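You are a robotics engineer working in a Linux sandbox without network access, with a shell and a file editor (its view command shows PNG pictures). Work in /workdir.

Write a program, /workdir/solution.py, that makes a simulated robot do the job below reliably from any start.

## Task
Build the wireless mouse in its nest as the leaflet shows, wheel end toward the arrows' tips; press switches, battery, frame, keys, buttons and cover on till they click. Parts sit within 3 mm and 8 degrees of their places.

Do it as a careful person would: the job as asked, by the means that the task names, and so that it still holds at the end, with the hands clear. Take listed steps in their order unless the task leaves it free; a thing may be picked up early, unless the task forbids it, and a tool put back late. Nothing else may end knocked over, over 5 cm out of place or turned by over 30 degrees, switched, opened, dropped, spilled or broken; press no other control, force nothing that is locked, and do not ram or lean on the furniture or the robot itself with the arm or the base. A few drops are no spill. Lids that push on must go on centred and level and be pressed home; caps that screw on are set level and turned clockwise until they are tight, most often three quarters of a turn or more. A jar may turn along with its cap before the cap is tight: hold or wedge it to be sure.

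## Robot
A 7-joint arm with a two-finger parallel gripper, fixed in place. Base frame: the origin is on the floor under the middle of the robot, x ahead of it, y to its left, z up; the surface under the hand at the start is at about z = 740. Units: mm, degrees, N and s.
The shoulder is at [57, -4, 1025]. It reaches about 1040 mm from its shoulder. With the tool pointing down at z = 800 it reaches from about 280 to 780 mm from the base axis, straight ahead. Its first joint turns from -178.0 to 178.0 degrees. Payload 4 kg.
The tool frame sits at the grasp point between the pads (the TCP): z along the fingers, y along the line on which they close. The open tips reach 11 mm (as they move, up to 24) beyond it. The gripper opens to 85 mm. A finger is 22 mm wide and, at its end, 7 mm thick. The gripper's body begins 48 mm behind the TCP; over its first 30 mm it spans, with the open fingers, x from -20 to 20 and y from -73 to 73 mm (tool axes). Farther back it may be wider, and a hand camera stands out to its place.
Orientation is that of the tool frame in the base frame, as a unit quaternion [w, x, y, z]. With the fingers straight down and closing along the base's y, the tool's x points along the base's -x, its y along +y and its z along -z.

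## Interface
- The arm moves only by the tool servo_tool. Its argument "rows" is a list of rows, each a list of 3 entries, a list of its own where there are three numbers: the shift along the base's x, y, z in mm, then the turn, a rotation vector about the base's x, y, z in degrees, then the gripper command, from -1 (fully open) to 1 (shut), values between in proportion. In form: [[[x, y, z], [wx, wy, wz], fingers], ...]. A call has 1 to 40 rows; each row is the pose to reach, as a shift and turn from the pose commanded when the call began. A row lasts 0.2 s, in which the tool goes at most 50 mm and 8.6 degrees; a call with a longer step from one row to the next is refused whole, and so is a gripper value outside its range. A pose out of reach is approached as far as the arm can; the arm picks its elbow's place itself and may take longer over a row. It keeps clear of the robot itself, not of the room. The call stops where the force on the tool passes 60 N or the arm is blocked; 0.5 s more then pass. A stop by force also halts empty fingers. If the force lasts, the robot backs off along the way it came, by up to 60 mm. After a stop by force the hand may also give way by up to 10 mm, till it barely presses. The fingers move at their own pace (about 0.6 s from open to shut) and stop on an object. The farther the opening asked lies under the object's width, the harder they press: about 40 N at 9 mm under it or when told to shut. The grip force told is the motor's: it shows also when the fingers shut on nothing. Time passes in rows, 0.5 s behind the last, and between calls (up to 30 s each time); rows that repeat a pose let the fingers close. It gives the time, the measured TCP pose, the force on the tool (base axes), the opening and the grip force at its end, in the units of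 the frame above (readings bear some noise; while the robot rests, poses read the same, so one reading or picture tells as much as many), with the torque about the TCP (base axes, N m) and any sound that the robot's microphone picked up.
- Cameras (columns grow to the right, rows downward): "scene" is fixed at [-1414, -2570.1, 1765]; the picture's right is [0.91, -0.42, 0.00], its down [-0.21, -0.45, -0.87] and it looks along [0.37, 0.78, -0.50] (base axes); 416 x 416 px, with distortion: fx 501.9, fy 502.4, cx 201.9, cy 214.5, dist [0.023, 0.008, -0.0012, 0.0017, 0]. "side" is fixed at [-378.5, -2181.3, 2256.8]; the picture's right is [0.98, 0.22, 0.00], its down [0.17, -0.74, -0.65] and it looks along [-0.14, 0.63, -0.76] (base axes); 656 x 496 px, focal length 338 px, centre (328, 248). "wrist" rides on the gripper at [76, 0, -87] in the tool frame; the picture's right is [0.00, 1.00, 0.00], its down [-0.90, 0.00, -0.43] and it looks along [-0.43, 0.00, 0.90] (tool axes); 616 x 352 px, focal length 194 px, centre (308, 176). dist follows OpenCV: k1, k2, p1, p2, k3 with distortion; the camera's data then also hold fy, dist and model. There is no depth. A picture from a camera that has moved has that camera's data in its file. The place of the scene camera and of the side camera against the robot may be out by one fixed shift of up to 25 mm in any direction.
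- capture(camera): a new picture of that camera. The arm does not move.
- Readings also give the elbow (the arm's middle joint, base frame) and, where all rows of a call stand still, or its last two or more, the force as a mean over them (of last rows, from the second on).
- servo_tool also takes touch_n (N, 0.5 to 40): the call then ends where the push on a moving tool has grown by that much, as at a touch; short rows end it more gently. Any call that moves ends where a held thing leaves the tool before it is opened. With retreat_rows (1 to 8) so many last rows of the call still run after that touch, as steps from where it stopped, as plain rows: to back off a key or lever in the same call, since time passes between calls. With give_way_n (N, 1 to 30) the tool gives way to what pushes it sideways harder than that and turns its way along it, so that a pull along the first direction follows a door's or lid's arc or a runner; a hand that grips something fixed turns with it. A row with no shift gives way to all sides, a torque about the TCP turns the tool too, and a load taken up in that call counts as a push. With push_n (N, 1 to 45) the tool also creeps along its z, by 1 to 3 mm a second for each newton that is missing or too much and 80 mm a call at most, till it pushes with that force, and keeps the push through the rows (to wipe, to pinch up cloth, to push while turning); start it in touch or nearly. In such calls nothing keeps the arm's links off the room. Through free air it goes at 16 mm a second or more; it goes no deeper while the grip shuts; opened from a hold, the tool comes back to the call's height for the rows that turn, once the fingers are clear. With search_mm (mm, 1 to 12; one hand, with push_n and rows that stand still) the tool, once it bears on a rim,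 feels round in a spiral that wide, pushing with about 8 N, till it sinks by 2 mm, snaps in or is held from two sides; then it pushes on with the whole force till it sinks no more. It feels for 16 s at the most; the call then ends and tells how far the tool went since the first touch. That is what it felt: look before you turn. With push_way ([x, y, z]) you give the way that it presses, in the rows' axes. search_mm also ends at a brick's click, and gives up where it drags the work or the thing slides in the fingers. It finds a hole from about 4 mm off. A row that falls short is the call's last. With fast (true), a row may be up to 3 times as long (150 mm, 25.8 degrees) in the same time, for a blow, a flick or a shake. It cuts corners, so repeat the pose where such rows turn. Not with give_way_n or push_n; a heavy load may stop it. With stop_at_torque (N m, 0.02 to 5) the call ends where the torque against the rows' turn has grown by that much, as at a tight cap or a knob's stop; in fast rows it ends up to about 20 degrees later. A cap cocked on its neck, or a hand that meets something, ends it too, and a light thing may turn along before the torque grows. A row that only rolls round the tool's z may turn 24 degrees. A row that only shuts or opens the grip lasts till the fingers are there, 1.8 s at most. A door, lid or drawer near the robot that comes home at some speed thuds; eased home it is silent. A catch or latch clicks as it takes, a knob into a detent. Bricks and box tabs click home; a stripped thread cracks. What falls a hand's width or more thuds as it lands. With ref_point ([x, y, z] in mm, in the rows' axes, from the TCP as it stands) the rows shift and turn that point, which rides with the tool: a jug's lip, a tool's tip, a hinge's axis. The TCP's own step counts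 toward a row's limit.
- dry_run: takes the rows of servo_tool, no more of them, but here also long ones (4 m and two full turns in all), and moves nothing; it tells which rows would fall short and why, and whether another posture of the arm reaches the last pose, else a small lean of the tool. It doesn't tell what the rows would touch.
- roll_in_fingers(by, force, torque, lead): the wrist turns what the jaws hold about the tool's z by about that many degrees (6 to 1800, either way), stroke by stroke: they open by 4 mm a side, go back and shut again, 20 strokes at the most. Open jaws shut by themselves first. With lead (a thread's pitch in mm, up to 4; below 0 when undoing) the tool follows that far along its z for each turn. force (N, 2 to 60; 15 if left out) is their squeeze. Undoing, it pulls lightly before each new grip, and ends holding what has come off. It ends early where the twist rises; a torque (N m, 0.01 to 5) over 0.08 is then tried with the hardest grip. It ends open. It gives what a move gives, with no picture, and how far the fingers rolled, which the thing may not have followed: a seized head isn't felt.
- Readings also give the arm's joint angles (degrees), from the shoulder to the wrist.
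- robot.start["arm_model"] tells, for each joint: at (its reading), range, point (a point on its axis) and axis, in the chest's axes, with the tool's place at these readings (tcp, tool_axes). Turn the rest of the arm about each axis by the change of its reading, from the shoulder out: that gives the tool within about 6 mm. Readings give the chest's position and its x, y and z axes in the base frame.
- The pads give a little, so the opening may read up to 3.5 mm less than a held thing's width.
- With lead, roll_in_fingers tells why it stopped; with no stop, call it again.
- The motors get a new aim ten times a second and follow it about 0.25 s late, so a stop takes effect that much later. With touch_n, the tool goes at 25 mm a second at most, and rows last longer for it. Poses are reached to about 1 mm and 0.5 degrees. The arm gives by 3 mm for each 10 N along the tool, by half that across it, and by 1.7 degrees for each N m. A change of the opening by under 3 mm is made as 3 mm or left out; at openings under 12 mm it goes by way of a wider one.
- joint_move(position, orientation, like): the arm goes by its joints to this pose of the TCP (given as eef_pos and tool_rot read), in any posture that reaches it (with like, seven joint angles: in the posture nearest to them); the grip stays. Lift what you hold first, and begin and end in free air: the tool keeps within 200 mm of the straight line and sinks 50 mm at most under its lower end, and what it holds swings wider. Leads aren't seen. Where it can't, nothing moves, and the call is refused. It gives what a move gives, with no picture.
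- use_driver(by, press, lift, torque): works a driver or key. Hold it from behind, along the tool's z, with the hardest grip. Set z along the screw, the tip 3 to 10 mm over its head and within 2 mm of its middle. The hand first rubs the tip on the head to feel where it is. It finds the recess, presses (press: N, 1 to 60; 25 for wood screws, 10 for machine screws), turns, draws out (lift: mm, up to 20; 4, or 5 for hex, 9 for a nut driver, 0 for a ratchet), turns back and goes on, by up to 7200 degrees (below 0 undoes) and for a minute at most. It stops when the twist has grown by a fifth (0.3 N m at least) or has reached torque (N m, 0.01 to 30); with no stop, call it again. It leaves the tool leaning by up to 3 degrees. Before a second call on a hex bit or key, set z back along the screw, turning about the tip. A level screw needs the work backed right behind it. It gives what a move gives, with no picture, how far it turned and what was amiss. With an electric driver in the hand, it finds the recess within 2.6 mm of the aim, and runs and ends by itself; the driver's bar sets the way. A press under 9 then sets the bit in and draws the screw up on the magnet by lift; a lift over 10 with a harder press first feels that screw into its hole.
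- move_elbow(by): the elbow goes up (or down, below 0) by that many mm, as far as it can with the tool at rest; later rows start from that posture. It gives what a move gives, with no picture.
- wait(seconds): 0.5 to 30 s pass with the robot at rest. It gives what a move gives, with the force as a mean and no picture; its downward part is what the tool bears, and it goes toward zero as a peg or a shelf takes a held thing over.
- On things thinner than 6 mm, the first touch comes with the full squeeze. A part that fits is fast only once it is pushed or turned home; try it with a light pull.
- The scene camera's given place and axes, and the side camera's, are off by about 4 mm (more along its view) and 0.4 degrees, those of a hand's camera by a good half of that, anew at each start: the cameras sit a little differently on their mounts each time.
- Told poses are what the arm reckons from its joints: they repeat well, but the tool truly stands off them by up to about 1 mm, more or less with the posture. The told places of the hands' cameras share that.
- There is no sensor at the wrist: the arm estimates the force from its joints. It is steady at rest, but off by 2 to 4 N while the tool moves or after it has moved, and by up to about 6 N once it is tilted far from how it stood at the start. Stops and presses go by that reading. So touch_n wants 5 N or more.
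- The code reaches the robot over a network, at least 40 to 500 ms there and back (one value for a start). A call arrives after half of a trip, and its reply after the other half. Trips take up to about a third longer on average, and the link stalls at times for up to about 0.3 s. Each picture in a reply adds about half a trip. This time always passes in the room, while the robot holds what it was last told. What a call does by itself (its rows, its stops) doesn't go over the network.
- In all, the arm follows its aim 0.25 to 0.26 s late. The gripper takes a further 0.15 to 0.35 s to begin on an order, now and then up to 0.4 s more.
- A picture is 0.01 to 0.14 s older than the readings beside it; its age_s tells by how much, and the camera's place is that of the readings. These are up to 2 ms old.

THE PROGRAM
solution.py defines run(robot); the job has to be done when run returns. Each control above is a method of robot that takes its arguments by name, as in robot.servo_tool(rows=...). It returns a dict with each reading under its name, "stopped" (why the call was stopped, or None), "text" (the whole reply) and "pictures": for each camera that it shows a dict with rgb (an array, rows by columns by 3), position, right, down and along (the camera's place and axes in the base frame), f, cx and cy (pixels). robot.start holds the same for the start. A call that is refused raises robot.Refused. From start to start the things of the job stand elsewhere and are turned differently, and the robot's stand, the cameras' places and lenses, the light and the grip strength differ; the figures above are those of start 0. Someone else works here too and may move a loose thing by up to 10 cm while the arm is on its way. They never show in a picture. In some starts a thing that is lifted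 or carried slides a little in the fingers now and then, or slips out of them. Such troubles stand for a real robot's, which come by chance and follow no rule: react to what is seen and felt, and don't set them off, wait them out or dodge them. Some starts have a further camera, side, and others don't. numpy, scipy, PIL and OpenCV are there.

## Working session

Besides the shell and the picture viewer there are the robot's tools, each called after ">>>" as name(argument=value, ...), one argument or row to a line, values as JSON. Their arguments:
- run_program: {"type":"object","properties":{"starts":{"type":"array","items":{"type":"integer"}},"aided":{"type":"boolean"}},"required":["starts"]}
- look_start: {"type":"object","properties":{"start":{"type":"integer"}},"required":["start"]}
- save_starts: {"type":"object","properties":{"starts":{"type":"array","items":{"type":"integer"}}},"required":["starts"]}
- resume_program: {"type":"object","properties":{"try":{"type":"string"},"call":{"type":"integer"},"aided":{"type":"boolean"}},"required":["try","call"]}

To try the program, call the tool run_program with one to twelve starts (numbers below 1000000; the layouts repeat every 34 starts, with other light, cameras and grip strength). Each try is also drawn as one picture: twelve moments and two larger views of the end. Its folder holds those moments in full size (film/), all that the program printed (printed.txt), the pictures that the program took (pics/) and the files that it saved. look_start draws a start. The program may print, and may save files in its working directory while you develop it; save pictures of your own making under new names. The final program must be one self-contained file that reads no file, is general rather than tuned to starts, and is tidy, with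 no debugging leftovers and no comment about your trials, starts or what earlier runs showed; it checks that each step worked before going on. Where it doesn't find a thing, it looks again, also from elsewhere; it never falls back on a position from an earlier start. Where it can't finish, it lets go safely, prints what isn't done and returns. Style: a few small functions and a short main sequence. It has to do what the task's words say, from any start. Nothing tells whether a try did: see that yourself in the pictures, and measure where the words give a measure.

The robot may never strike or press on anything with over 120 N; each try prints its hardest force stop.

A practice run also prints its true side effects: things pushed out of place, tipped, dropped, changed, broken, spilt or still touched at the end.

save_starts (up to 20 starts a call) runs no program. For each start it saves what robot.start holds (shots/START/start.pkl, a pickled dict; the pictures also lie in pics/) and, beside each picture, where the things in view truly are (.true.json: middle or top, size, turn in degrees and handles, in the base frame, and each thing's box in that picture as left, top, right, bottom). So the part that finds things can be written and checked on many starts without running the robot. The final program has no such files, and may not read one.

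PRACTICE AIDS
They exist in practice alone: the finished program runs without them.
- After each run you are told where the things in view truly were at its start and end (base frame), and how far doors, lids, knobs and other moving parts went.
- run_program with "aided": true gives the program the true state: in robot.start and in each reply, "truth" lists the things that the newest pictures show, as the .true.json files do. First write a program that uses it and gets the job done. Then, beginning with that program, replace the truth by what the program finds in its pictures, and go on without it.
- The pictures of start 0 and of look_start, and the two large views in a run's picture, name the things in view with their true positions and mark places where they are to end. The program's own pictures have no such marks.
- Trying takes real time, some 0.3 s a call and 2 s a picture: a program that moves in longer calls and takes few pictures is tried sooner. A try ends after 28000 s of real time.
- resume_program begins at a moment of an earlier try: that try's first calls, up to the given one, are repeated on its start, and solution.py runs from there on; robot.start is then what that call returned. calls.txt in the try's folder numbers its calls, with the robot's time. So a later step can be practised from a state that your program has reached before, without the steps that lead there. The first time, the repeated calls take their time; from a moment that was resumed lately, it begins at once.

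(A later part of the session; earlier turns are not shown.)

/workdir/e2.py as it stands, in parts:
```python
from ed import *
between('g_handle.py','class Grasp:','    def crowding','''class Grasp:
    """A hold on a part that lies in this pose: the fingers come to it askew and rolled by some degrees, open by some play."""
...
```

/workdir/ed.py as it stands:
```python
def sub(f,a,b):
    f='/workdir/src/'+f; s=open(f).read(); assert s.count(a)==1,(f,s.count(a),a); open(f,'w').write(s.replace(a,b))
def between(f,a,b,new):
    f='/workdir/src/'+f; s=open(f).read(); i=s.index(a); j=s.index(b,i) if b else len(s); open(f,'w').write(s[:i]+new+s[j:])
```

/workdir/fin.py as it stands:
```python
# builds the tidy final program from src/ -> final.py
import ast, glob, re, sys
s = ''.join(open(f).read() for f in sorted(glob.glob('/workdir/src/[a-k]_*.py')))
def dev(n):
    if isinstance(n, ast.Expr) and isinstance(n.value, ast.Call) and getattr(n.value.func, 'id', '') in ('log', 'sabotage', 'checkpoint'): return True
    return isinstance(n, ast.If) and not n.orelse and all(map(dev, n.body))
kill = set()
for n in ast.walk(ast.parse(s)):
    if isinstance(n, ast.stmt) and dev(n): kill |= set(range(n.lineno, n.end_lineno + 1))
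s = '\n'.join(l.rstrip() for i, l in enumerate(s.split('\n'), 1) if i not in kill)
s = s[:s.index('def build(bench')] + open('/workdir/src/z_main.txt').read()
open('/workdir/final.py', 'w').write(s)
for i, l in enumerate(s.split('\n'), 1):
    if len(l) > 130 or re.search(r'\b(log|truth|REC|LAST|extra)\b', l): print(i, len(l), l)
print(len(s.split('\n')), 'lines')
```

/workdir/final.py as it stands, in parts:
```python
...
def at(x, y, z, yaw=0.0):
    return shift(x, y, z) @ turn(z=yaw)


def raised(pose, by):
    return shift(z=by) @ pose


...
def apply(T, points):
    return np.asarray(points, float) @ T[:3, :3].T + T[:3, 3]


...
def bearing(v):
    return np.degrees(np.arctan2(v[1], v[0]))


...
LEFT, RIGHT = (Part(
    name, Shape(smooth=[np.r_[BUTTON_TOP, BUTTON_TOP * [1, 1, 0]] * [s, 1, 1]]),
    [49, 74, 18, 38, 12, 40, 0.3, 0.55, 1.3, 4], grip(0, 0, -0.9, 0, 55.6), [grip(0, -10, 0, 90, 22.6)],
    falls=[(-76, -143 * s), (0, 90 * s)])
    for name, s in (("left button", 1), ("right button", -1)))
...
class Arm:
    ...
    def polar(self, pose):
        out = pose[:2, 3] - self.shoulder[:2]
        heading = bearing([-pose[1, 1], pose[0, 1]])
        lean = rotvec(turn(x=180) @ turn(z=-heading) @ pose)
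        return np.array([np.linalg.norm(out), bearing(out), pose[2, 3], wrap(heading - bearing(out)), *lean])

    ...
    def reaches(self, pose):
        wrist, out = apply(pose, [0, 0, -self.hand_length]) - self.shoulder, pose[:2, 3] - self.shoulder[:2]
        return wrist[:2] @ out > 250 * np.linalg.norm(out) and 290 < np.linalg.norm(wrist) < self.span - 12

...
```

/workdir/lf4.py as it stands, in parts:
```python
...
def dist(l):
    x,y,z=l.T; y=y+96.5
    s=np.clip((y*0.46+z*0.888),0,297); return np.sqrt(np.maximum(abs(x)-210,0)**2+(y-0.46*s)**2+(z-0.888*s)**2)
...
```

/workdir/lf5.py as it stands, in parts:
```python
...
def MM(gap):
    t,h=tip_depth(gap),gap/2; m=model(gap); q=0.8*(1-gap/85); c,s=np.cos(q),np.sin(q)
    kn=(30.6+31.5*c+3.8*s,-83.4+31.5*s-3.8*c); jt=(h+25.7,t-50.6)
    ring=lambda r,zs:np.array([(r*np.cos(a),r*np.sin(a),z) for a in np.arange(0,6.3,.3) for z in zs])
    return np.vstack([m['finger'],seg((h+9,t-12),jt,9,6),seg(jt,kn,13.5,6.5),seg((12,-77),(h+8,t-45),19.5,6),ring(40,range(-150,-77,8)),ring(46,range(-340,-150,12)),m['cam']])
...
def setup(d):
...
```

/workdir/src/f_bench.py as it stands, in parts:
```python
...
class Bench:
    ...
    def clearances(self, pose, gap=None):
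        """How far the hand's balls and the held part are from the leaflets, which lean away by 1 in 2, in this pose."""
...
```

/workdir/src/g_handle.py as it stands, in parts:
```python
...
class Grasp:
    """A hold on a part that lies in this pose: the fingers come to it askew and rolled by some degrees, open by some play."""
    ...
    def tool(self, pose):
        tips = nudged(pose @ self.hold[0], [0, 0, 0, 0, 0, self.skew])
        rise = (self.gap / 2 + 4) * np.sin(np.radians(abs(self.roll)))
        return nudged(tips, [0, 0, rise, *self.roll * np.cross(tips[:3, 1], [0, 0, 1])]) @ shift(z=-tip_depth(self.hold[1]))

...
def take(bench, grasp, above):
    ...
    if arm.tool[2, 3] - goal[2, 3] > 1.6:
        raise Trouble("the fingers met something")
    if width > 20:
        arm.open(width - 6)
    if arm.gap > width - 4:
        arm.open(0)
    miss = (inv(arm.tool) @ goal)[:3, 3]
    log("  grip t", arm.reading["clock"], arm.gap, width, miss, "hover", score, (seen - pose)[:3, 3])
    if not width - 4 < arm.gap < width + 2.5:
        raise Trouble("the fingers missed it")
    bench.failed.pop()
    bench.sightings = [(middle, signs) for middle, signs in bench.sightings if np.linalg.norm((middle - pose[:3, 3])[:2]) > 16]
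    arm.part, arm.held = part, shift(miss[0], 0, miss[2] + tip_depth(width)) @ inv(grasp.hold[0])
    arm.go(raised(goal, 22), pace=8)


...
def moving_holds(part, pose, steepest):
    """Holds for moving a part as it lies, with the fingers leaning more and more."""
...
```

```bash
cd /workdir; for r in runs/0[2-4]*_start{3,37,71,105,139}; do [ -f $r/out.txt ] && { echo "## $r"; grep -A12 '== left button' $r/out.txt | cut -c1-200 | head -14; }; done; cat lf5.py; cat src/a_geo.py | sed -n 1,80p
```

```text
## runs/026_start3
== left button call 641
  examine left button [56.76 23.99 22.46  0.38  1.93] {'left button': 0.86, 'right button': 0.48} [827.53 435.36 740.24] -136.47 T[-0.6  0.3  0.1] y1 t0 z[740.0, 756.0]
  grasp skew 24 play 12 crowd 0 [879.59  38.43  50.  ]
    servo [] [0.66 1.28 6.41]  [-1.6, 1.0, 4.8] 24.3 
  grip t 1256.0 24.3 55.6 [-6.   -0.18  3.09] hover 0.69 [ 0.48 -0.19  0.42]
  TROUBLE 648 the fingers missed it t 1256.0 in nest [214.31 205.38  17.17]
    servo [] [0.66 1.88 8.01]  [-1.0, 2.4, 2.9] 29.6 
  examine left button [57.27 24.32 22.68  0.39  2.  ] {'left button': 0.83, 'right button': 0.45} [858.   400.33 740.24] -151.03 T[-0.2  0.3  0.1] y-0 t0 z[740.0, 756.0]
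  grasp skew 0 play 12 crowd 0 [888.1    2.33  40.  ]
  grip t 1276.0 55.7 55.6 [-0.75  0.25 -0.21] hover 0.9 [ 0.11 -0.13 -0.01]
  held [0.43 0.29 0.02] [ 0.04 -0.03  0.15] 0.83 55.7 z 762.35 T[-0.5 -0.3  0.2] y-0 t0 z[762.0, 778.0]
  spot [620.   328.   740.24] 0 40.0
    swing [29.2, 38.1, -1.7, 104.9, -20.1, -2.8, 20.7] None
## runs/033_start3
== left button call 647
  examine left button 14 1 0.8 True [827.78 435.1  740.29] -136.54 1.0 T[-0.4  0.   0.2] y0 t0 z[740.0, 756.0]
  grasp skew 24 play 12 crowd 0.0 [879.67  38.37  50.  ] 55.6
    servo [] [0. 0. 0.] stopped in row 1: the held thing left the too [-0.8, 2.8, 1.3] 0.0 
  grip t 1389.9 0.0 55.6 [-11.01  -2.29   5.41] hover 0.61 [0.03 0.05 0.06]
  TROUBLE 654 the fingers missed it t 1389.9 in nest [215.47 207.46  22.91]
  changed [np.int64(41), np.int64(40)]
  examine left button 14 1 0.83 True [846.71 411.59 740.29] -155.78 1.0 T[-0.5  0.6  0.2] y0 t0 z[740.0, 756.0]
  grasp skew 12 play 12 crowd 0.0 [883.32   8.75  40.  ] 55.6
  grip t 1422.8 57.3 55.6 [-0.11  0.03 -0.16] hover 0.94 [-0.   -0.07 -0.13]
  spot [604.   344.   740.29] 25 40.0
  examine left button 14 1 0.86 True [605.57 344.93 740.29] -133.9 1.0 T[-0.6 -0.2  0.2] y0 t0 z[740.0, 756.0]
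  grasp skew 0 play 12 crowd 0.0 [ 645.38 -166.2     0.  ] 55.6
## runs/043_start71
== left button call 608
  examine left button blob 1 0.85 True True [827.8  434.89 740.21] -136.66 1.0 T[-0.4 -0.2  0.1] y0 t0 z[740.0, 756.0]
  grasp skew 24 play 12 crowd 0.0 [879.61  38.28  50.  ] 55.6
  grip t 1193.5 50.4 55.6 [-1.84 -0.61  0.73] hover 0.75 [-0.04  0.08  0.09]
  TROUBLE 615 the fingers missed it t 1193.5 in nest [214.55 205.09  11.9 ]
  changed [np.int64(19563), np.int64(36468)]
  on nest 0.49 0.07 [ -0.34 142.42  -7.  ] [ -4.1  138.99  14.43] -231.0 [-0.74 -0.65 -0.18] T[-207.8  105.6   16.6] y-91 t0 z[740.0, 756.0]
  examine left button blob 2 0.85 True True [836.15 430.4  740.21] -139.74 1.0 T[-0.   0.3  0.1] y0 t0 z[740.0, 756.0]
  grasp skew 12 play 12 crowd 0.0 [883.73  23.48  40.  ] 55.6
  grip t 1240.3 57.2 55.6 [-0.62 -0.13  0.26] hover 0.93 [ 0.03 -0.02  0.03]
  spot [604.   344.   740.21] 25 40.0
  examine left button blob 2 0.79 True True [605.38 345.44 740.21] -133.78 1.0 T[-0.8  0.3  0.1] y0 t0 z[740.0, 756.0]
  grasp skew 0 play 12 crowd 0.0 [ 645.52 -166.13    0.  ] 55.6
## runs/044_start71
== left button call 48 [206.07 204.03  -3.99]
  examine left button blob 1 0.88 True True [827.81 434.8  740.2 ] -136.6 1.0 T[-0.4 -0.3  0.1] y0 t0 z[740.0, 756.0]
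  examine left button blob 1 0.88 True True [827.78 434.84 740.2 ] -136.59 1.0 T[-0.4 -0.2  0.1] y0 t0 z[740.0, 756.0]
  grasp skew 12 roll -4 play 12 crowd 0.0 [879.24  26.19  39.98] 55.6
  grip t 99.4 58.0 55.6 [-0.36 -0.19  0.04] hover 0.93 [0.03 0.03 0.15]
  spot [540.  232.  740.2] 0 39.98
  examine left button blob 2 0.71 True True [542.42 232.78 740.2 ] -165.61 1.0 T[ 0.2 -0.2  0.1] y0 t0 z[740.0, 756.0]
  grasp skew 0 roll 0 play 12 crowd 0.0 [535.61 168.64   0.  ] 55.6
  grip t 143.3 55.7 55.6 [-0.01 -0.46  0.86] hover 0.89 [-0.02  0.1  -0.04]
  held [-0.3   0.01  0.29] [ 0.01 -0.06  0.  ] 0.79 slid -1.22 0.82 T[ 0.3  0.  -0.5] y0 t0 z[761.0, 777.0]
  spot [508.  168.  740.2] 0 -0.0
  NOTE OK
## runs/044_start105
== left button call 49 [207.75 211.62  -4.47]
  examine left button blob 1 0.87 True True [828.95 434.72 740.68] -136.68 1.0 T[ 0.8 -0.4  0.6] y0 t0 z[740.0, 756.0]
  examine left button blob 1 0.87 True True [828.93 434.67 740.68] -136.7 1.0 T[ 0.8 -0.4  0.6] y0 t0 z[740.0, 756.0]
  grasp skew 18 roll 0 play 12 crowd 0.0 [880.39  32.14  40.  ] 55.6
  grip t 98.2 50.5 55.6 [-1.58 -0.37  1.04] hover 0.91 [-0.07  0.05 -0.28]
  TROUBLE 58 the fingers missed it
  examine left button blob 1 0.83 True True [834.7  429.03 740.68] -144.95 1.0 T[ 0.5 -0.   0.6] y0 t0 z[740.0, 756.0]
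  grasp skew 12 roll 0 play 12 crowd 0.0 [880.57  18.31  50.  ] 55.6
  grip t 116.8 57.7 55.6 [-1.11 -0.44  0.85] hover 0.75 [ 0.1  -0.38  0.17]
  spot [540.   232.   740.68] 25 50.0
  examine left button blob 2 0.77 True True [541.46 233.48 740.68] -141.76 1.0 T[1.3 0.4 0.6] y-1 t0 z[740.0, 756.0]
  grasp skew 0 roll 0 play 12 crowd 0.0 [ 535.09 -167.63    0.  ] 55.6
  grip t 164.2 55.5 55.6 [0.51 0.07 1.27] hover 0.86 [-0.24 -0.18  0.36]
import glob, sys, pickle, numpy as np
from multiprocessing import Pool
import final as F
from final import *
from lf4 import load, model, dist
RUNS='043_start68 043_start69 042_start36 043_start71 043_start72 043_start73 043_start74 043_start75 039_start8 039_start9 043_start78 043_start79 039_start12 043_start81 043_start82 043_start83 034_start16 036_start17 042_start52 034_start19 034_start20 036_start21 036_start22 036_start23 036_start24 036_start25 042_start26 039_start27 039_start28 039_start29 039_start30 039_start31 039_start32 039_start33'.split()
NM={'mouse bottom':BOTTOM,'sensor lens':LENS,'mouse board':BOARD,'micro switch':SWITCH,'scroll wheel':WHEEL,'brass weight':WEIGHT,'battery pack':BATTERY,'mouse frame':FRAME,'speed key':KEY,'left mouse button':LEFT,'right mouse button':RIGHT,'palm cover':COVER}
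import functools
def seg(a,b,w,r):
    return np.array([(x,s*(a[0]+(b[0]-a[0])*f+r*np.cos(t)),a[1]+(b[1]-a[1])*f+r*np.sin(t)) for x in (-w,0,w) for s in SIDES for f in np.linspace(0,1,8) for t in np.arange(0,6.3,1.05)])
@functools.cache
def MM(gap):
    t,h=tip_depth(gap),gap/2; m=model(gap); q=0.8*(1-gap/85); c,s=np.cos(q),np.sin(q)
    kn=(30.6+31.5*c+3.8*s,-83.4+31.5*s-3.8*c); jt=(h+25.7,t-50.6)
    ring=lambda r,zs:np.array([(r*np.cos(a),r*np.sin(a),z) for a in np.arange(0,6.3,.3) for z in zs])
    return np.vstack([m['finger'],seg((h+9,t-12),jt,9,6),seg(jt,kn,13.5,6.5),seg((12,-77),(h+8,t-45),19.5,6),ring(40,range(-150,-77,8)),ring(46,range(-340,-150,12)),m['cam']])
class V:
    others=None
    def read(s,l,p): return np.zeros(len(p))
def setup(d):
    R=load('runs/'+d)
    class Rb: start=R[0][2]
    ck=min(glob.glob('runs/%s/ck_*.pkl'%d),key=lambda p:int(p.split('_')[-1][:-4])); n=int(ck.split('_')[-1][:-4])
    k,a,b=pickle.load(open(ck,'rb'))
    arm=Arm(Rb); bench=Bench(arm)
    for key in ('nest','table','bare','ever_bare'): setattr(bench,key,b[key])
    bench.find_leaflets()
    bench.edges=apply(bench.nest,NEST.corners)
    T=[]
    for _,_,o in R[:n]:
        for t in o.get('truth') or []:
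            if not any(t['name']==u['name'] and np.linalg.norm(np.subtract(t['centre'],u['centre']))<5 for u in T): T.append(t)
    lf=[t for t in T if t['name']=='mouse leaflet'][0]; L=inv(at(*lf['centre'][:2],740,lf['yaw']))
    arm.reading=dict(arm.reading); arm.reading['joint angles']=[0]*7
    log=[]
    def go(*poses,pace=45):
        steps=arm.path(poses,min(pace,12))
        log.append((min(dist(apply(L@p,MM(round(arm.gap)))).min() for p,_ in steps),pace)); arm.aim,arm.twist=steps[-1]
    arm.go=go; bench.look=lambda:V(); arm.open=lambda g:(arm.reading.__setitem__('finger_gap',g),go(arm.aim,pace=1)); arm.swing=lambda p:go(p)
    return arm,bench,T,L,log
def trial(arm,bench,L,log,part,pose):
    over=bench.nest@hand(-44,-55,56,0); arm.aim=over; arm.twist=arm.polar(over)[3]; log.clear(); c=apply(pose,part.middle)
    try:
        overlook(bench,c); overlook(bench,c,0.55)
        g=easiest(bench,V(),part,pose,turned_holds(part,[part.hold]) if upright(pose) else tipping_holds(part,pose,bench.table))
        kind='direct'
        if not g: g=easiest(bench,V(),part,pose,moving_holds(part,pose,60),range(-24,25,6),(-5,-3,0,3,5)); kind='fetch'
        if not g: return 'NO GRASP',None
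        t=g.tool(pose); arm.open(g.gap); bench.travel(raised(t,26)); arm.go(t,pace=3); arm.go(raised(t,22),pace=8)
        withdraw(bench); bench.overview()
        return '%s w %.0f skew %d roll %d lean %.0f tw %.0f model %.0f'%(kind,g.hold[1],g.skew,g.roll,arm.polar(t)[5],arm.polar(t)[3],bench.clearances(t,g.gap).min()),(min(v for v,p in log),min([v for v,p in log if p>12]))
    except Trouble as t: return 'TROUBLE %s'%t,None
def one(d):
    arm,bench,T,L,log=setup(d); out=[]
    over=bench.nest@hand(-44,-55,56,0); arm.aim=over
    for turned in (0,6,-6):
        h=bench.headroom
        try: bench.survey(turned)
        except Trouble as t: out.append('  survey %d TROUBLE %s'%(turned,t))
    out.append('%s(%d) survey %.0f away %.0f'%(d,int(d.split('start')[1])%34,min(v for v,p in log),bearing(L[:3,:3]@bench.away)-90))
    for t in T:
        if t['name'] not in NM: continue
        part=NM[t['name']]
        pose=at(*t['centre'][:2],bench.table,t['yaw'])@part.rests[0]
        s,v=trial(arm,bench,L,log,part,pose)
        if v is None or v[0]<16 or v[1]<25 or 'skew 0 roll 0' not in s: out.append('  %s %s %s %s'%(part.name,np.round(apply(L,t['centre'])[:2]),s,np.round(v) if v else ''))
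    return '\n'.join(out)
if __name__=='__main__': print('\n'.join(Pool(4).map(one,RUNS)))
"""Builds the wireless mouse in its nest, guided by the hand camera."""
import contextlib
import functools
import itertools

import cv2
import numpy as np
from scipy.ndimage import binary_fill_holes
from scipy.spatial import ConvexHull
from scipy.spatial.transform import Rotation


class Trouble(Exception):
    """A step did not work."""


class Missing(Exception):
    """A part can't be had."""


class Slip(Trouble):
    """The held part has fallen."""


# ---------------------------------------------------------------- poses (4 x 4, mm and degrees)

def shift(x=0.0, y=0.0, z=0.0):
    T = np.eye(4)
    T[:3, 3] = x, y, z
    return T


def turn(x=0.0, y=0.0, z=0.0):
    """The turn with this rotation vector."""
    T = np.eye(4)
    T[:3, :3] = cv2.Rodrigues(np.radians([x, y, z]))[0]
    return T


def at(x, y, z, yaw=0.0):
    return shift(x, y, z) @ turn(z=yaw)


def raised(pose, by):
    return shift(z=by) @ pose


def hand(x, y, z, heading, lean=0.0):
    """A tool pose with the camera's side toward heading and the fingers leaning that way."""
    return at(x, y, z, heading) @ turn(y=-lean) @ turn(x=180)


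inv = np.linalg.inv


def apply(T, points):
    return np.asarray(points, float) @ T[:3, :3].T + T[:3, 3]


def rotvec(T):
    return Rotation.from_matrix(T[:3, :3]).as_rotvec(degrees=True)


def wrap(angle):
    return (angle + 180) % 360 - 180


def bearing(v):
    return np.degrees(np.arctan2(v[1], v[0]))


def apart(A, B):
    """Level distance between two poses."""
    return np.linalg.norm(A[:2, 3] - B[:2, 3])
```

```bash
cd /workdir; cat src/c_view.py | sed -n 1,75p; cat lf4.py; ls runs/050_start139/ runs/050_start139/film | head -40
```

```text
# ---------------------------------------------------------------- pictures

MOUNT = shift(75.7, 0, -87) @ turn(y=-25.5) @ turn(z=90)    # the hand camera's nominal place on the tool
MAT = np.array([0.45, 1.0, 0.78])                           # the table's green; colours are scaled to it


def covered(size, clouds, margin):
    """A mask of the picture's border and of the convex hulls of these clouds of pixels, widened by a margin."""
    mask = np.zeros(size, np.uint8)
    for pixels in clouds:
        cv2.fillConvexPoly(mask, cv2.convexHull(np.rint(pixels).astype(np.int32)), 1)
    return cv2.dilate(mask, np.ones((2 * margin + 1,) * 2), borderValue=1) > 0


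class View:
    """A picture of the hand camera, with the poses of the tool and the camera."""

    def __init__(self, picture, tool, mount, gap, held=None):
        self.rgb = picture["rgb"].astype(np.float32)
        self.light = (self.rgb / 255) ** 2.2
        self.focal, self.centre = picture["f"], np.array([picture["cx"], picture["cy"]]) - 0.5
        self.size = np.array(self.rgb.shape[1::-1])
        self.tool, self.camera, self.fingers = tool, tool @ mount, finger_shape(gap)
        soft = cv2.GaussianBlur(self.rgb, (0, 0), 0.6) + 4
        red, green, blue = soft[..., 0] / soft[..., 1], soft[..., 1], soft[..., 2] / soft[..., 1]
        mat = (red < 0.7) & (blue > 0.6) & (blue < 1) & (green > 45)
        self.colour = soft * MAT / (np.median(soft[mat], 0) if mat.any() else 110 * MAT)
        self.tint = self.colour[..., ::2] / self.colour[..., 1:2]
        self.thing = np.linalg.norm(self.tint - MAT[::2], axis=2) > 0.17
        solids = [hull.points for hull in self.fingers.hulls] + ([] if held is None else [held])
        self.open = ~covered(green.shape, [self.project(apply(tool, points)) for points in solids], 3)

    def project(self, points, camera=None):
        local = apply(inv(self.camera if camera is None else camera), points)
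        return local[..., :2] / np.maximum(local[..., 2:], 1) * self.focal + self.centre

    def ground(self, pixels, z):
        """Where the rays through these pixels meet the level z."""
        rays = np.c_[(pixels - self.centre) / self.focal, np.ones(len(pixels))] @ self.camera[:3, :3].T
        eye = self.camera[:3, 3]
        return eye + rays * (z - eye[2]) / np.minimum(rays[:, 2:], -0.05)

    def pixels(self, points):
        return np.moveaxis(np.clip(np.rint(self.project(points)), 0, self.size - 1).astype(int), -1, 0)

    def read(self, layer, points):
        """A layer's values where these points show."""
        u, v = self.pixels(points)
        return layer[v, u]

    def signs(self, u, v, z):
        """The length and width of a patch of pixels at the level z, and its hue, vividness and brightness."""
        width, length = np.sqrt(12 * np.abs(np.linalg.eigvalsh(np.cov(self.ground(np.c_[u, v], z)[:, :2].T))))
        vivid = np.linalg.norm(self.tint[v, u] - MAT[::2], axis=1)
        red, green, blue = self.colour[v, u][vivid >= np.median(vivid)].mean(0)
        tint = np.array([red, blue]) / green - MAT[::2]
        return np.array([length, width, bearing(tint), np.linalg.norm(tint), green])

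    def blobs(self, z):
        """The middles and signs of the loose things that show whole on the mat."""
        _, labels, stats, _ = cv2.connectedComponentsWithStats((self.loose | ~self.open).astype(np.uint8))
        for label in 1 + np.flatnonzero((stats[1:, 4] >= 6) & (stats[1:, 4] < 20000)):
            v, u = np.nonzero(labels == label)
            middle = self.ground(np.c_[u, v], z).mean(0)
            if self.open[v, u].all() and self.slant(middle) < 1.25:
                yield middle, self.signs(u, v, z)

    def slant(self, points):
        """The tangent of the angle between straight down and the line of sight to these points."""
        rays = points - self.camera[:3, 3]
        return np.linalg.norm(rays[..., :2], axis=-1) / -rays[..., 2]

import pickle, numpy as np, glob, sys
from final import *
np.set_printoptions(suppress=True, precision=0, linewidth=200)
def load(d):
    f=open(d+'/rec.pkl','rb'); R=[]
    try:
        while 1:
            n,k,o=pickle.load(f); o.pop('pictures',None); R.append((n,k,o))
    except (EOFError, pickle.UnpicklingError): return R
def surf(x0,x1,y0,y1,z0,z1,s=5):
    g=np.stack(np.meshgrid(*[np.linspace(a,b,int(abs(b-a)/s)+2) for a,b in((x0,x1),(y0,y1),(z0,z1))]),-1).reshape(-1,3); return g
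def model(gap):
    t,h=tip_depth(gap),gap/2
    return {'finger':np.vstack([surf(-11,11,s*h,s*(h+7),t-37,t) for s in SIDES]+[surf(-9,9,s*(h+7),s*(h+15),t-45,t-8) for s in SIDES]),
      'knuckle':np.vstack([surf(-19,19,0,s*(h+30),-70,t-50,8) for s in SIDES]),
      'body':surf(-37,37,-40,40,-150,-70,10),'cam':surf(62,90,-45,45,-112,-80,8),'wrist':surf(-40,40,-40,40,-340,-150,20)}
def dist(l):
    x,y,z=l.T; y=y+96.5
    s=np.clip((y*0.46+z*0.888),0,297); return np.sqrt(np.maximum(abs(x)-210,0)**2+(y-0.46*s)**2+(z-0.888*s)**2)
def scan(d,lim=12):
    R=load(d); T=[t for n,k,o in R for t in o.get('truth') or [] if t['name']=='mouse leaflet'][0]
    L=inv(at(*T['centre'][:2],740,T['yaw'])); last=None; c0=np.array(T['centre'])
    for i,(n,k,o) in enumerate(R):
        for t in o.get('truth') or []:
            if t['name']=='mouse leaflet' and np.linalg.norm(t['centre']-c0)>1.5:
                print(' ',i,'MOVED',t['centre']-c0,t['yaw']); c0=np.array(t['centre']); L=inv(at(*t['centre'][:2],740,t['yaw']))
        if n=='servo_tool' and last is not None:
            P=told_pose(last); best=(1e9,)
            ps=[P]+[shift(*r[0])@nudged(P,[0,0,0,*r[1]]) for r in k['rows']]
            if max(np.hypot(p[0,3]-60,p[1,3]) for p in ps)>560:
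                M=model(max(last['finger_gap'],o['finger_gap']))
                for j,(a,b) in enumerate(zip(ps,ps[1:])):
                    for f in (0.33,0.67,1):
                        p=nudged(a,f*np.r_[(b-a)[:3,3],rotvec(b@inv(a))])
                        for name,pts in M.items():
                            v=dist(apply(L@p,pts)).min()
                            if v<best[0]: best=(v,name,j,len(ps)-1,apply(L,p[:3,3]))
                if best[0]<lim: print(' ',i,'%.0f'%best[0],*best[1:],'gap',o['finger_gap'],'F',o['wrist_force'],o['stopped'] or '')
        if 'eef_pos' in o: last=o
if __name__=='__main__':
  for d in sys.argv[1:]: print(d); scan('runs/'+d)
runs/050_start139/:
calls.txt
ck_47.pkl
film
film.png
out.txt
pics
printed.txt
rec.pkl
solution.py

runs/050_start139/film:
00_0s.png
01_21s.png
02_43s.png
03_62s.png
04_83s.png
05_101s.png
06_129s.png
07_153s.png
08_185s.png
09_219s.png
10_278s.png
11_319s.png
```

```bash
cd /workdir; ls runs/050_start139/pics | tail -50 | head -20; cat sq.py; grep -n "def hand_balls" -A22 src/b_shapes.py
```

```text
143_wrist.json
143_wrist.png
145_wrist.json
145_wrist.png
147_wrist.json
147_wrist.png
149_wrist.json
149_wrist.png
152_wrist.json
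152_wrist.png
154_wrist.json
154_wrist.png
157_wrist.json
157_wrist.png
160_wrist.json
160_wrist.png
162_wrist.json
162_wrist.png
164_wrist.json
164_wrist.png
import sys, glob, os, json
from PIL import Image, ImageDraw
d, t0, t1 = 'runs/'+sys.argv[1], float(sys.argv[2]), float(sys.argv[3])
caps = [l.split() for l in open(d+'/calls.txt') if 'capture' in l]
ps = sorted(glob.glob(d+'/pics/*_wrist.png'), key=lambda p:int(os.path.basename(p).split('_')[0]))[1:]
assert len(ps)==len(caps), (len(ps), len(caps))
sel = [(c,p) for c,p in zip(caps,ps) if t0<=float(c[1])<=t1]
W,H=462,264
M = Image.new('RGB', (W*4, H*((len(sel)+3)//4)))
for i,(c,p) in enumerate(sel):
    im = Image.open(p).convert('RGB').resize((W,H), Image.LANCZOS); j=json.load(open(p[:-3]+'json'))
    ImageDraw.Draw(im).text((4,H-14), '%s %ss %s'%(c[0],c[1],j['position']), fill='yellow')
    M.paste(im, (W*(i%4), H*(i//4)))
M.save('v/seq.png')
83:def hand_balls(gap):
84-    """The middles, in the tool frame, and the radii of balls that hold the hand with its camera and the wrist."""
85-    tip, half = tip_depth(gap), gap / 2
86-    pairs = [(0, half + 5, tip - 10, 15.5), (0, half + 12, tip - 32, 17), (0, half + 16, tip - 52, 21), (0, 42, -70, 33),
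87-             (72, 25, -95, 28)]
88-    balls = np.array([(x, s * y, z, radius) for s in SIDES for x, y, z, radius in pairs]
89-                     + [(0, 0, -back, radius) for back, radius in ((30, 20), (100, 45), (170, 52), (240, 52), (310, 60))])
90-    return balls[:, :3], balls[:, 3]
91-
92-
93-def finger_shape(gap):
94-    """The gripper in the tool frame; its marks are the pads' edges that stand out against the table."""
95-    tip, half = tip_depth(gap), gap / 2
96-    pads = [box(0, s * (half + 3.5), 21.4, 7, tip - 37.5, tip) for s in SIDES]
97-    links = [box(0, s * (half + 11), 17, 8, tip - 45, tip - 8) for s in SIDES]
98-    knuckles = [box(0, s * (half + 34), 39, 70, -70, tip - 46) for s in SIDES]
99-    edges = np.array([[(-10.7, half, tip - 35), (-10.7, half, tip)], [(-10.7, half, tip), (10.7, half, tip)],
100-                      [(10.7, half + 7, tip - 8), (10.7, half + 7, tip - 2)]])
101-    return Shape(blocks=pads + links + knuckles + [box(0, 0, 42, 150, -70, -46)], marks=[*edges, *edges * [1, -1, 1]])
```

View /workdir/runs/050_start139/film/05_101s.png

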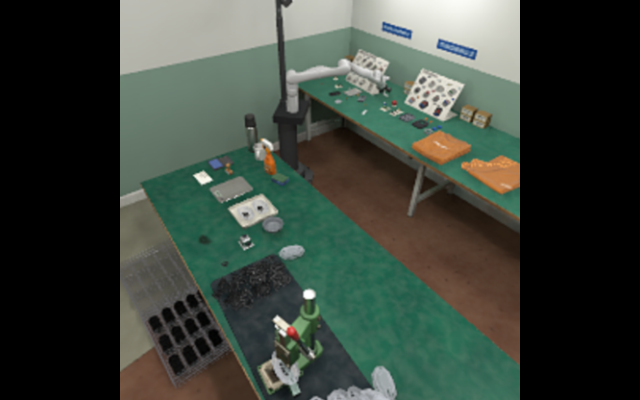

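```bash
cd /workdir; python fin.py >/dev/null; cat > lf6.py <<'E'
from lf5 import *
for d in ('050_start139','050_start71','050_start105'):
    arm,bench,T,L,log=setup(d)
    t=[t for t in T if t['name']=='left mouse button'][0]; part=LEFT
    pose=at(*t['centre'][:2],bench.table,t['yaw'])@part.rests[0]
    print(d,'in leaflet frame',apply(L,t['centre']),'yaw',t['yaw'], bearing(L[:3,:3]@pose[:3,1]))
    out=[]
    for hold in moving_holds(part,pose,60):
      for sk in range(-24,25,6):
        for ro in (-5,-3,0,3,5):
          for play in (12,8,5):
            g=Grasp(part,pose,hold,sk,ro,play); tool=g.tool(pose)
            if abs(sk)<=18 and all(arm.reaches(p) for p in (tool,raised(tool,40))):
                gap=min(85,g.gap+8); c=[bench.clearances(p,gap) for p in (tool,raised(tool,40))]
                if min(map(min,c))>-12:
                    out.append((g.risk,hold[1],sk,ro,play,arm.polar(tool)[[0,3,5]],min(map(min,c)),np.argmin(c[0]),min(dist(apply(L@p,MM(round(gap)))).min() for p in (tool,raised(tool,26)))))
    out.sort(key=lambda o:o[0])
    for o in out[:14]: print('  risk %.0f w %.0f skew %d roll %d play %d %s model %.0f ball %d true %.0f'%o)
E
python lf6.py
```

```text
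050_start139 in leaflet frame [270.  -5.   8.] yaw -137.0 4.1650884212771014e-15
  risk 31 w 56 skew 6 roll 0 play 8 [873.  20.  60.] model -11 ball 2 true 1
  risk 34 w 56 skew 6 roll 0 play 5 [879.  20.  40.] model -11 ball 3 true 0
  risk 34 w 56 skew 6 roll 0 play 5 [877.  20.  50.] model -9 ball 2 true 0
  risk 34 w 56 skew 6 roll 0 play 5 [873.  20.  60.] model -9 ball 2 true 2
  risk 47 w 56 skew 6 roll -3 play 12 [877.  20.  50.] model -11 ball 2 true 0
  risk 51 w 56 skew 0 roll -5 play 5 [878.  14.  40.] model -11 ball 3 true 0
  risk 51 w 56 skew 0 roll -5 play 5 [876.  14.  50.] model -11 ball 3 true 0
  risk 51 w 56 skew 6 roll -3 play 8 [879.  20.  40.] model -9 ball 2 true 1
  risk 51 w 56 skew 6 roll -3 play 8 [877.  20.  50.] model -9 ball 2 true 1
  risk 51 w 56 skew 6 roll -3 play 8 [873.  20.  60.] model -9 ball 2 true 0
  risk 54 w 56 skew 6 roll -3 play 5 [879.  20.  40.] model -9 ball 2 true 2
  risk 54 w 56 skew 6 roll -3 play 5 [877.  20.  50.] model -9 ball 2 true 1
  risk 54 w 56 skew 6 roll -3 play 5 [873.  20.  60.] model -9 ball 2 true 2
  risk 67 w 56 skew 12 roll 0 play 12 [879.  26.  40.] model -9 ball 2 true 1
050_start71 in leaflet frame [270.  -5.   8.] yaw -137.0 4.1650884212771014e-15
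  risk 12 w 56 skew 0 roll -3 play 8 [878.  14.  40.] model -11 ball 3 true 0
  risk 15 w 56 skew 0 roll -3 play 5 [878.  14.  40.] model -11 ball 3 true 0
  risk 15 w 56 skew 0 roll -3 play 5 [876.  14.  50.] model -11 ball 3 true 0
  risk 15 w 56 skew 0 roll -3 play 5 [873.  14.  60.] model -11 ball 3 true 0
  risk 27 w 56 skew 6 roll 0 play 12 [873.  20.  60.] model -9 ball 2 true 0
  risk 31 w 56 skew 6 roll 0 play 8 [879.  20.  40.] model -9 ball 2 true 1
  risk 31 w 56 skew 6 roll 0 play 8 [877.  20.  50.] model -9 ball 2 true 0
  risk 31 w 56 skew 6 roll 0 play 8 [873.  20.  60.] model -9 ball 2 true 1
  risk 34 w 56 skew 6 roll 0 play 5 [879.  20.  40.] model -8 ball 3 true 0
  risk 34 w 56 skew 6 roll 0 play 5 [877.  20.  50.] model -7 ball 2 true 1
  risk 34 w 56 skew 6 roll 0 play 5 [873.  20.  60.] model -7 ball 3 true 2
  risk 44 w 56 skew 0 roll -5 play 12 [879.  14.  40.] model -9 ball 2 true 0
  risk 47 w 56 skew 6 roll -3 play 12 [879.  20.  40.] model -9 ball 2 true 0
  risk 47 w 56 skew 6 roll -3 play 12 [877.  20.  50.] model -9 ball 2 true 0
050_start105 in leaflet frame [270.  -5.   8.] yaw -137.0 4.1650884212771014e-15
  risk 31 w 56 skew 6 roll 0 play 8 [877.  20.  50.] model -11 ball 2 true 0
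  risk 31 w 56 skew 6 roll 0 play 8 [873.  20.  60.] model -9 ball 2 true 1
  risk 34 w 56 skew 6 roll 0 play 5 [877.  20.  50.] model -11 ball 2 true 1
  risk 34 w 56 skew 6 roll 0 play 5 [873.  20.  60.] model -7 ball 2 true 2
  risk 47 w 56 skew 6 roll -3 play 12 [879.  20.  40.] model -11 ball 2 true 0
  risk 47 w 56 skew 6 roll -3 play 12 [877.  20.  50.] model -9 ball 2 true 0
  risk 51 w 56 skew 0 roll -5 play 5 [879.  14.  40.] model -9 ball 2 true 0
  risk 51 w 56 skew 0 roll -5 play 5 [876.  14.  50.] model -9 ball 2 true 0
  risk 51 w 56 skew 0 roll -5 play 5 [873.  14.  60.] model -11 ball 2 true 0
  risk 51 w 56 skew 6 roll -3 play 8 [879.  20.  40.] model -9 ball 2 true 0
  risk 51 w 56 skew 6 roll -3 play 8 [877.  20.  50.] model -7 ball 2 true 0
  risk 51 w 56 skew 6 roll -3 play 8 [874.  20.  60.] model -9 ball 2 true 0
  risk 54 w 56 skew 6 roll -3 play 5 [879.  20.  40.] model -9 ball 2 true 1
  risk 54 w 56 skew 6 roll -3 play 5 [877.  20.  50.] model -7 ball 2 true 2
```

```bash
cd /workdir; python lf4.py 050_start68 050_start102 050_start136 050_start204 050_start71 050_start105 050_start139 050_start58 050_start59 2>&1 | cut -c1-150
```

```text
050_start68
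050_start102
050_start136
050_start204
  79 11 knuckle 3 7 [260. -31.  63.] gap 25.6 F [-0.9, -2.8, -0.1] 
050_start71
050_start105
050_start139
050_start58
050_start59
```

```bash
cd /workdir; python - <<'E'
from ed import *
sub('g_handle.py','if not width - 4 < arm.gap < width + 2.5:','if not width - 4 < arm.gap < width + 2.5 + abs(grasp.skew) * width / 400:')
E
python fin.py && cp final.py solution.py && cp final.py bak/final_b.py && cp -r src bak/src_051; grep -n "abs(grasp.skew)" solution.py; wc -l solution.py; grep -n "log(\|REC\|truth\|sabotage\|checkpoint\|extra(" solution.py
```

```text
1490 lines
1129:    if not width - 4 < arm.gap < width + 2.5 + abs(grasp.skew) * width / 400:
1489 solution.py
```

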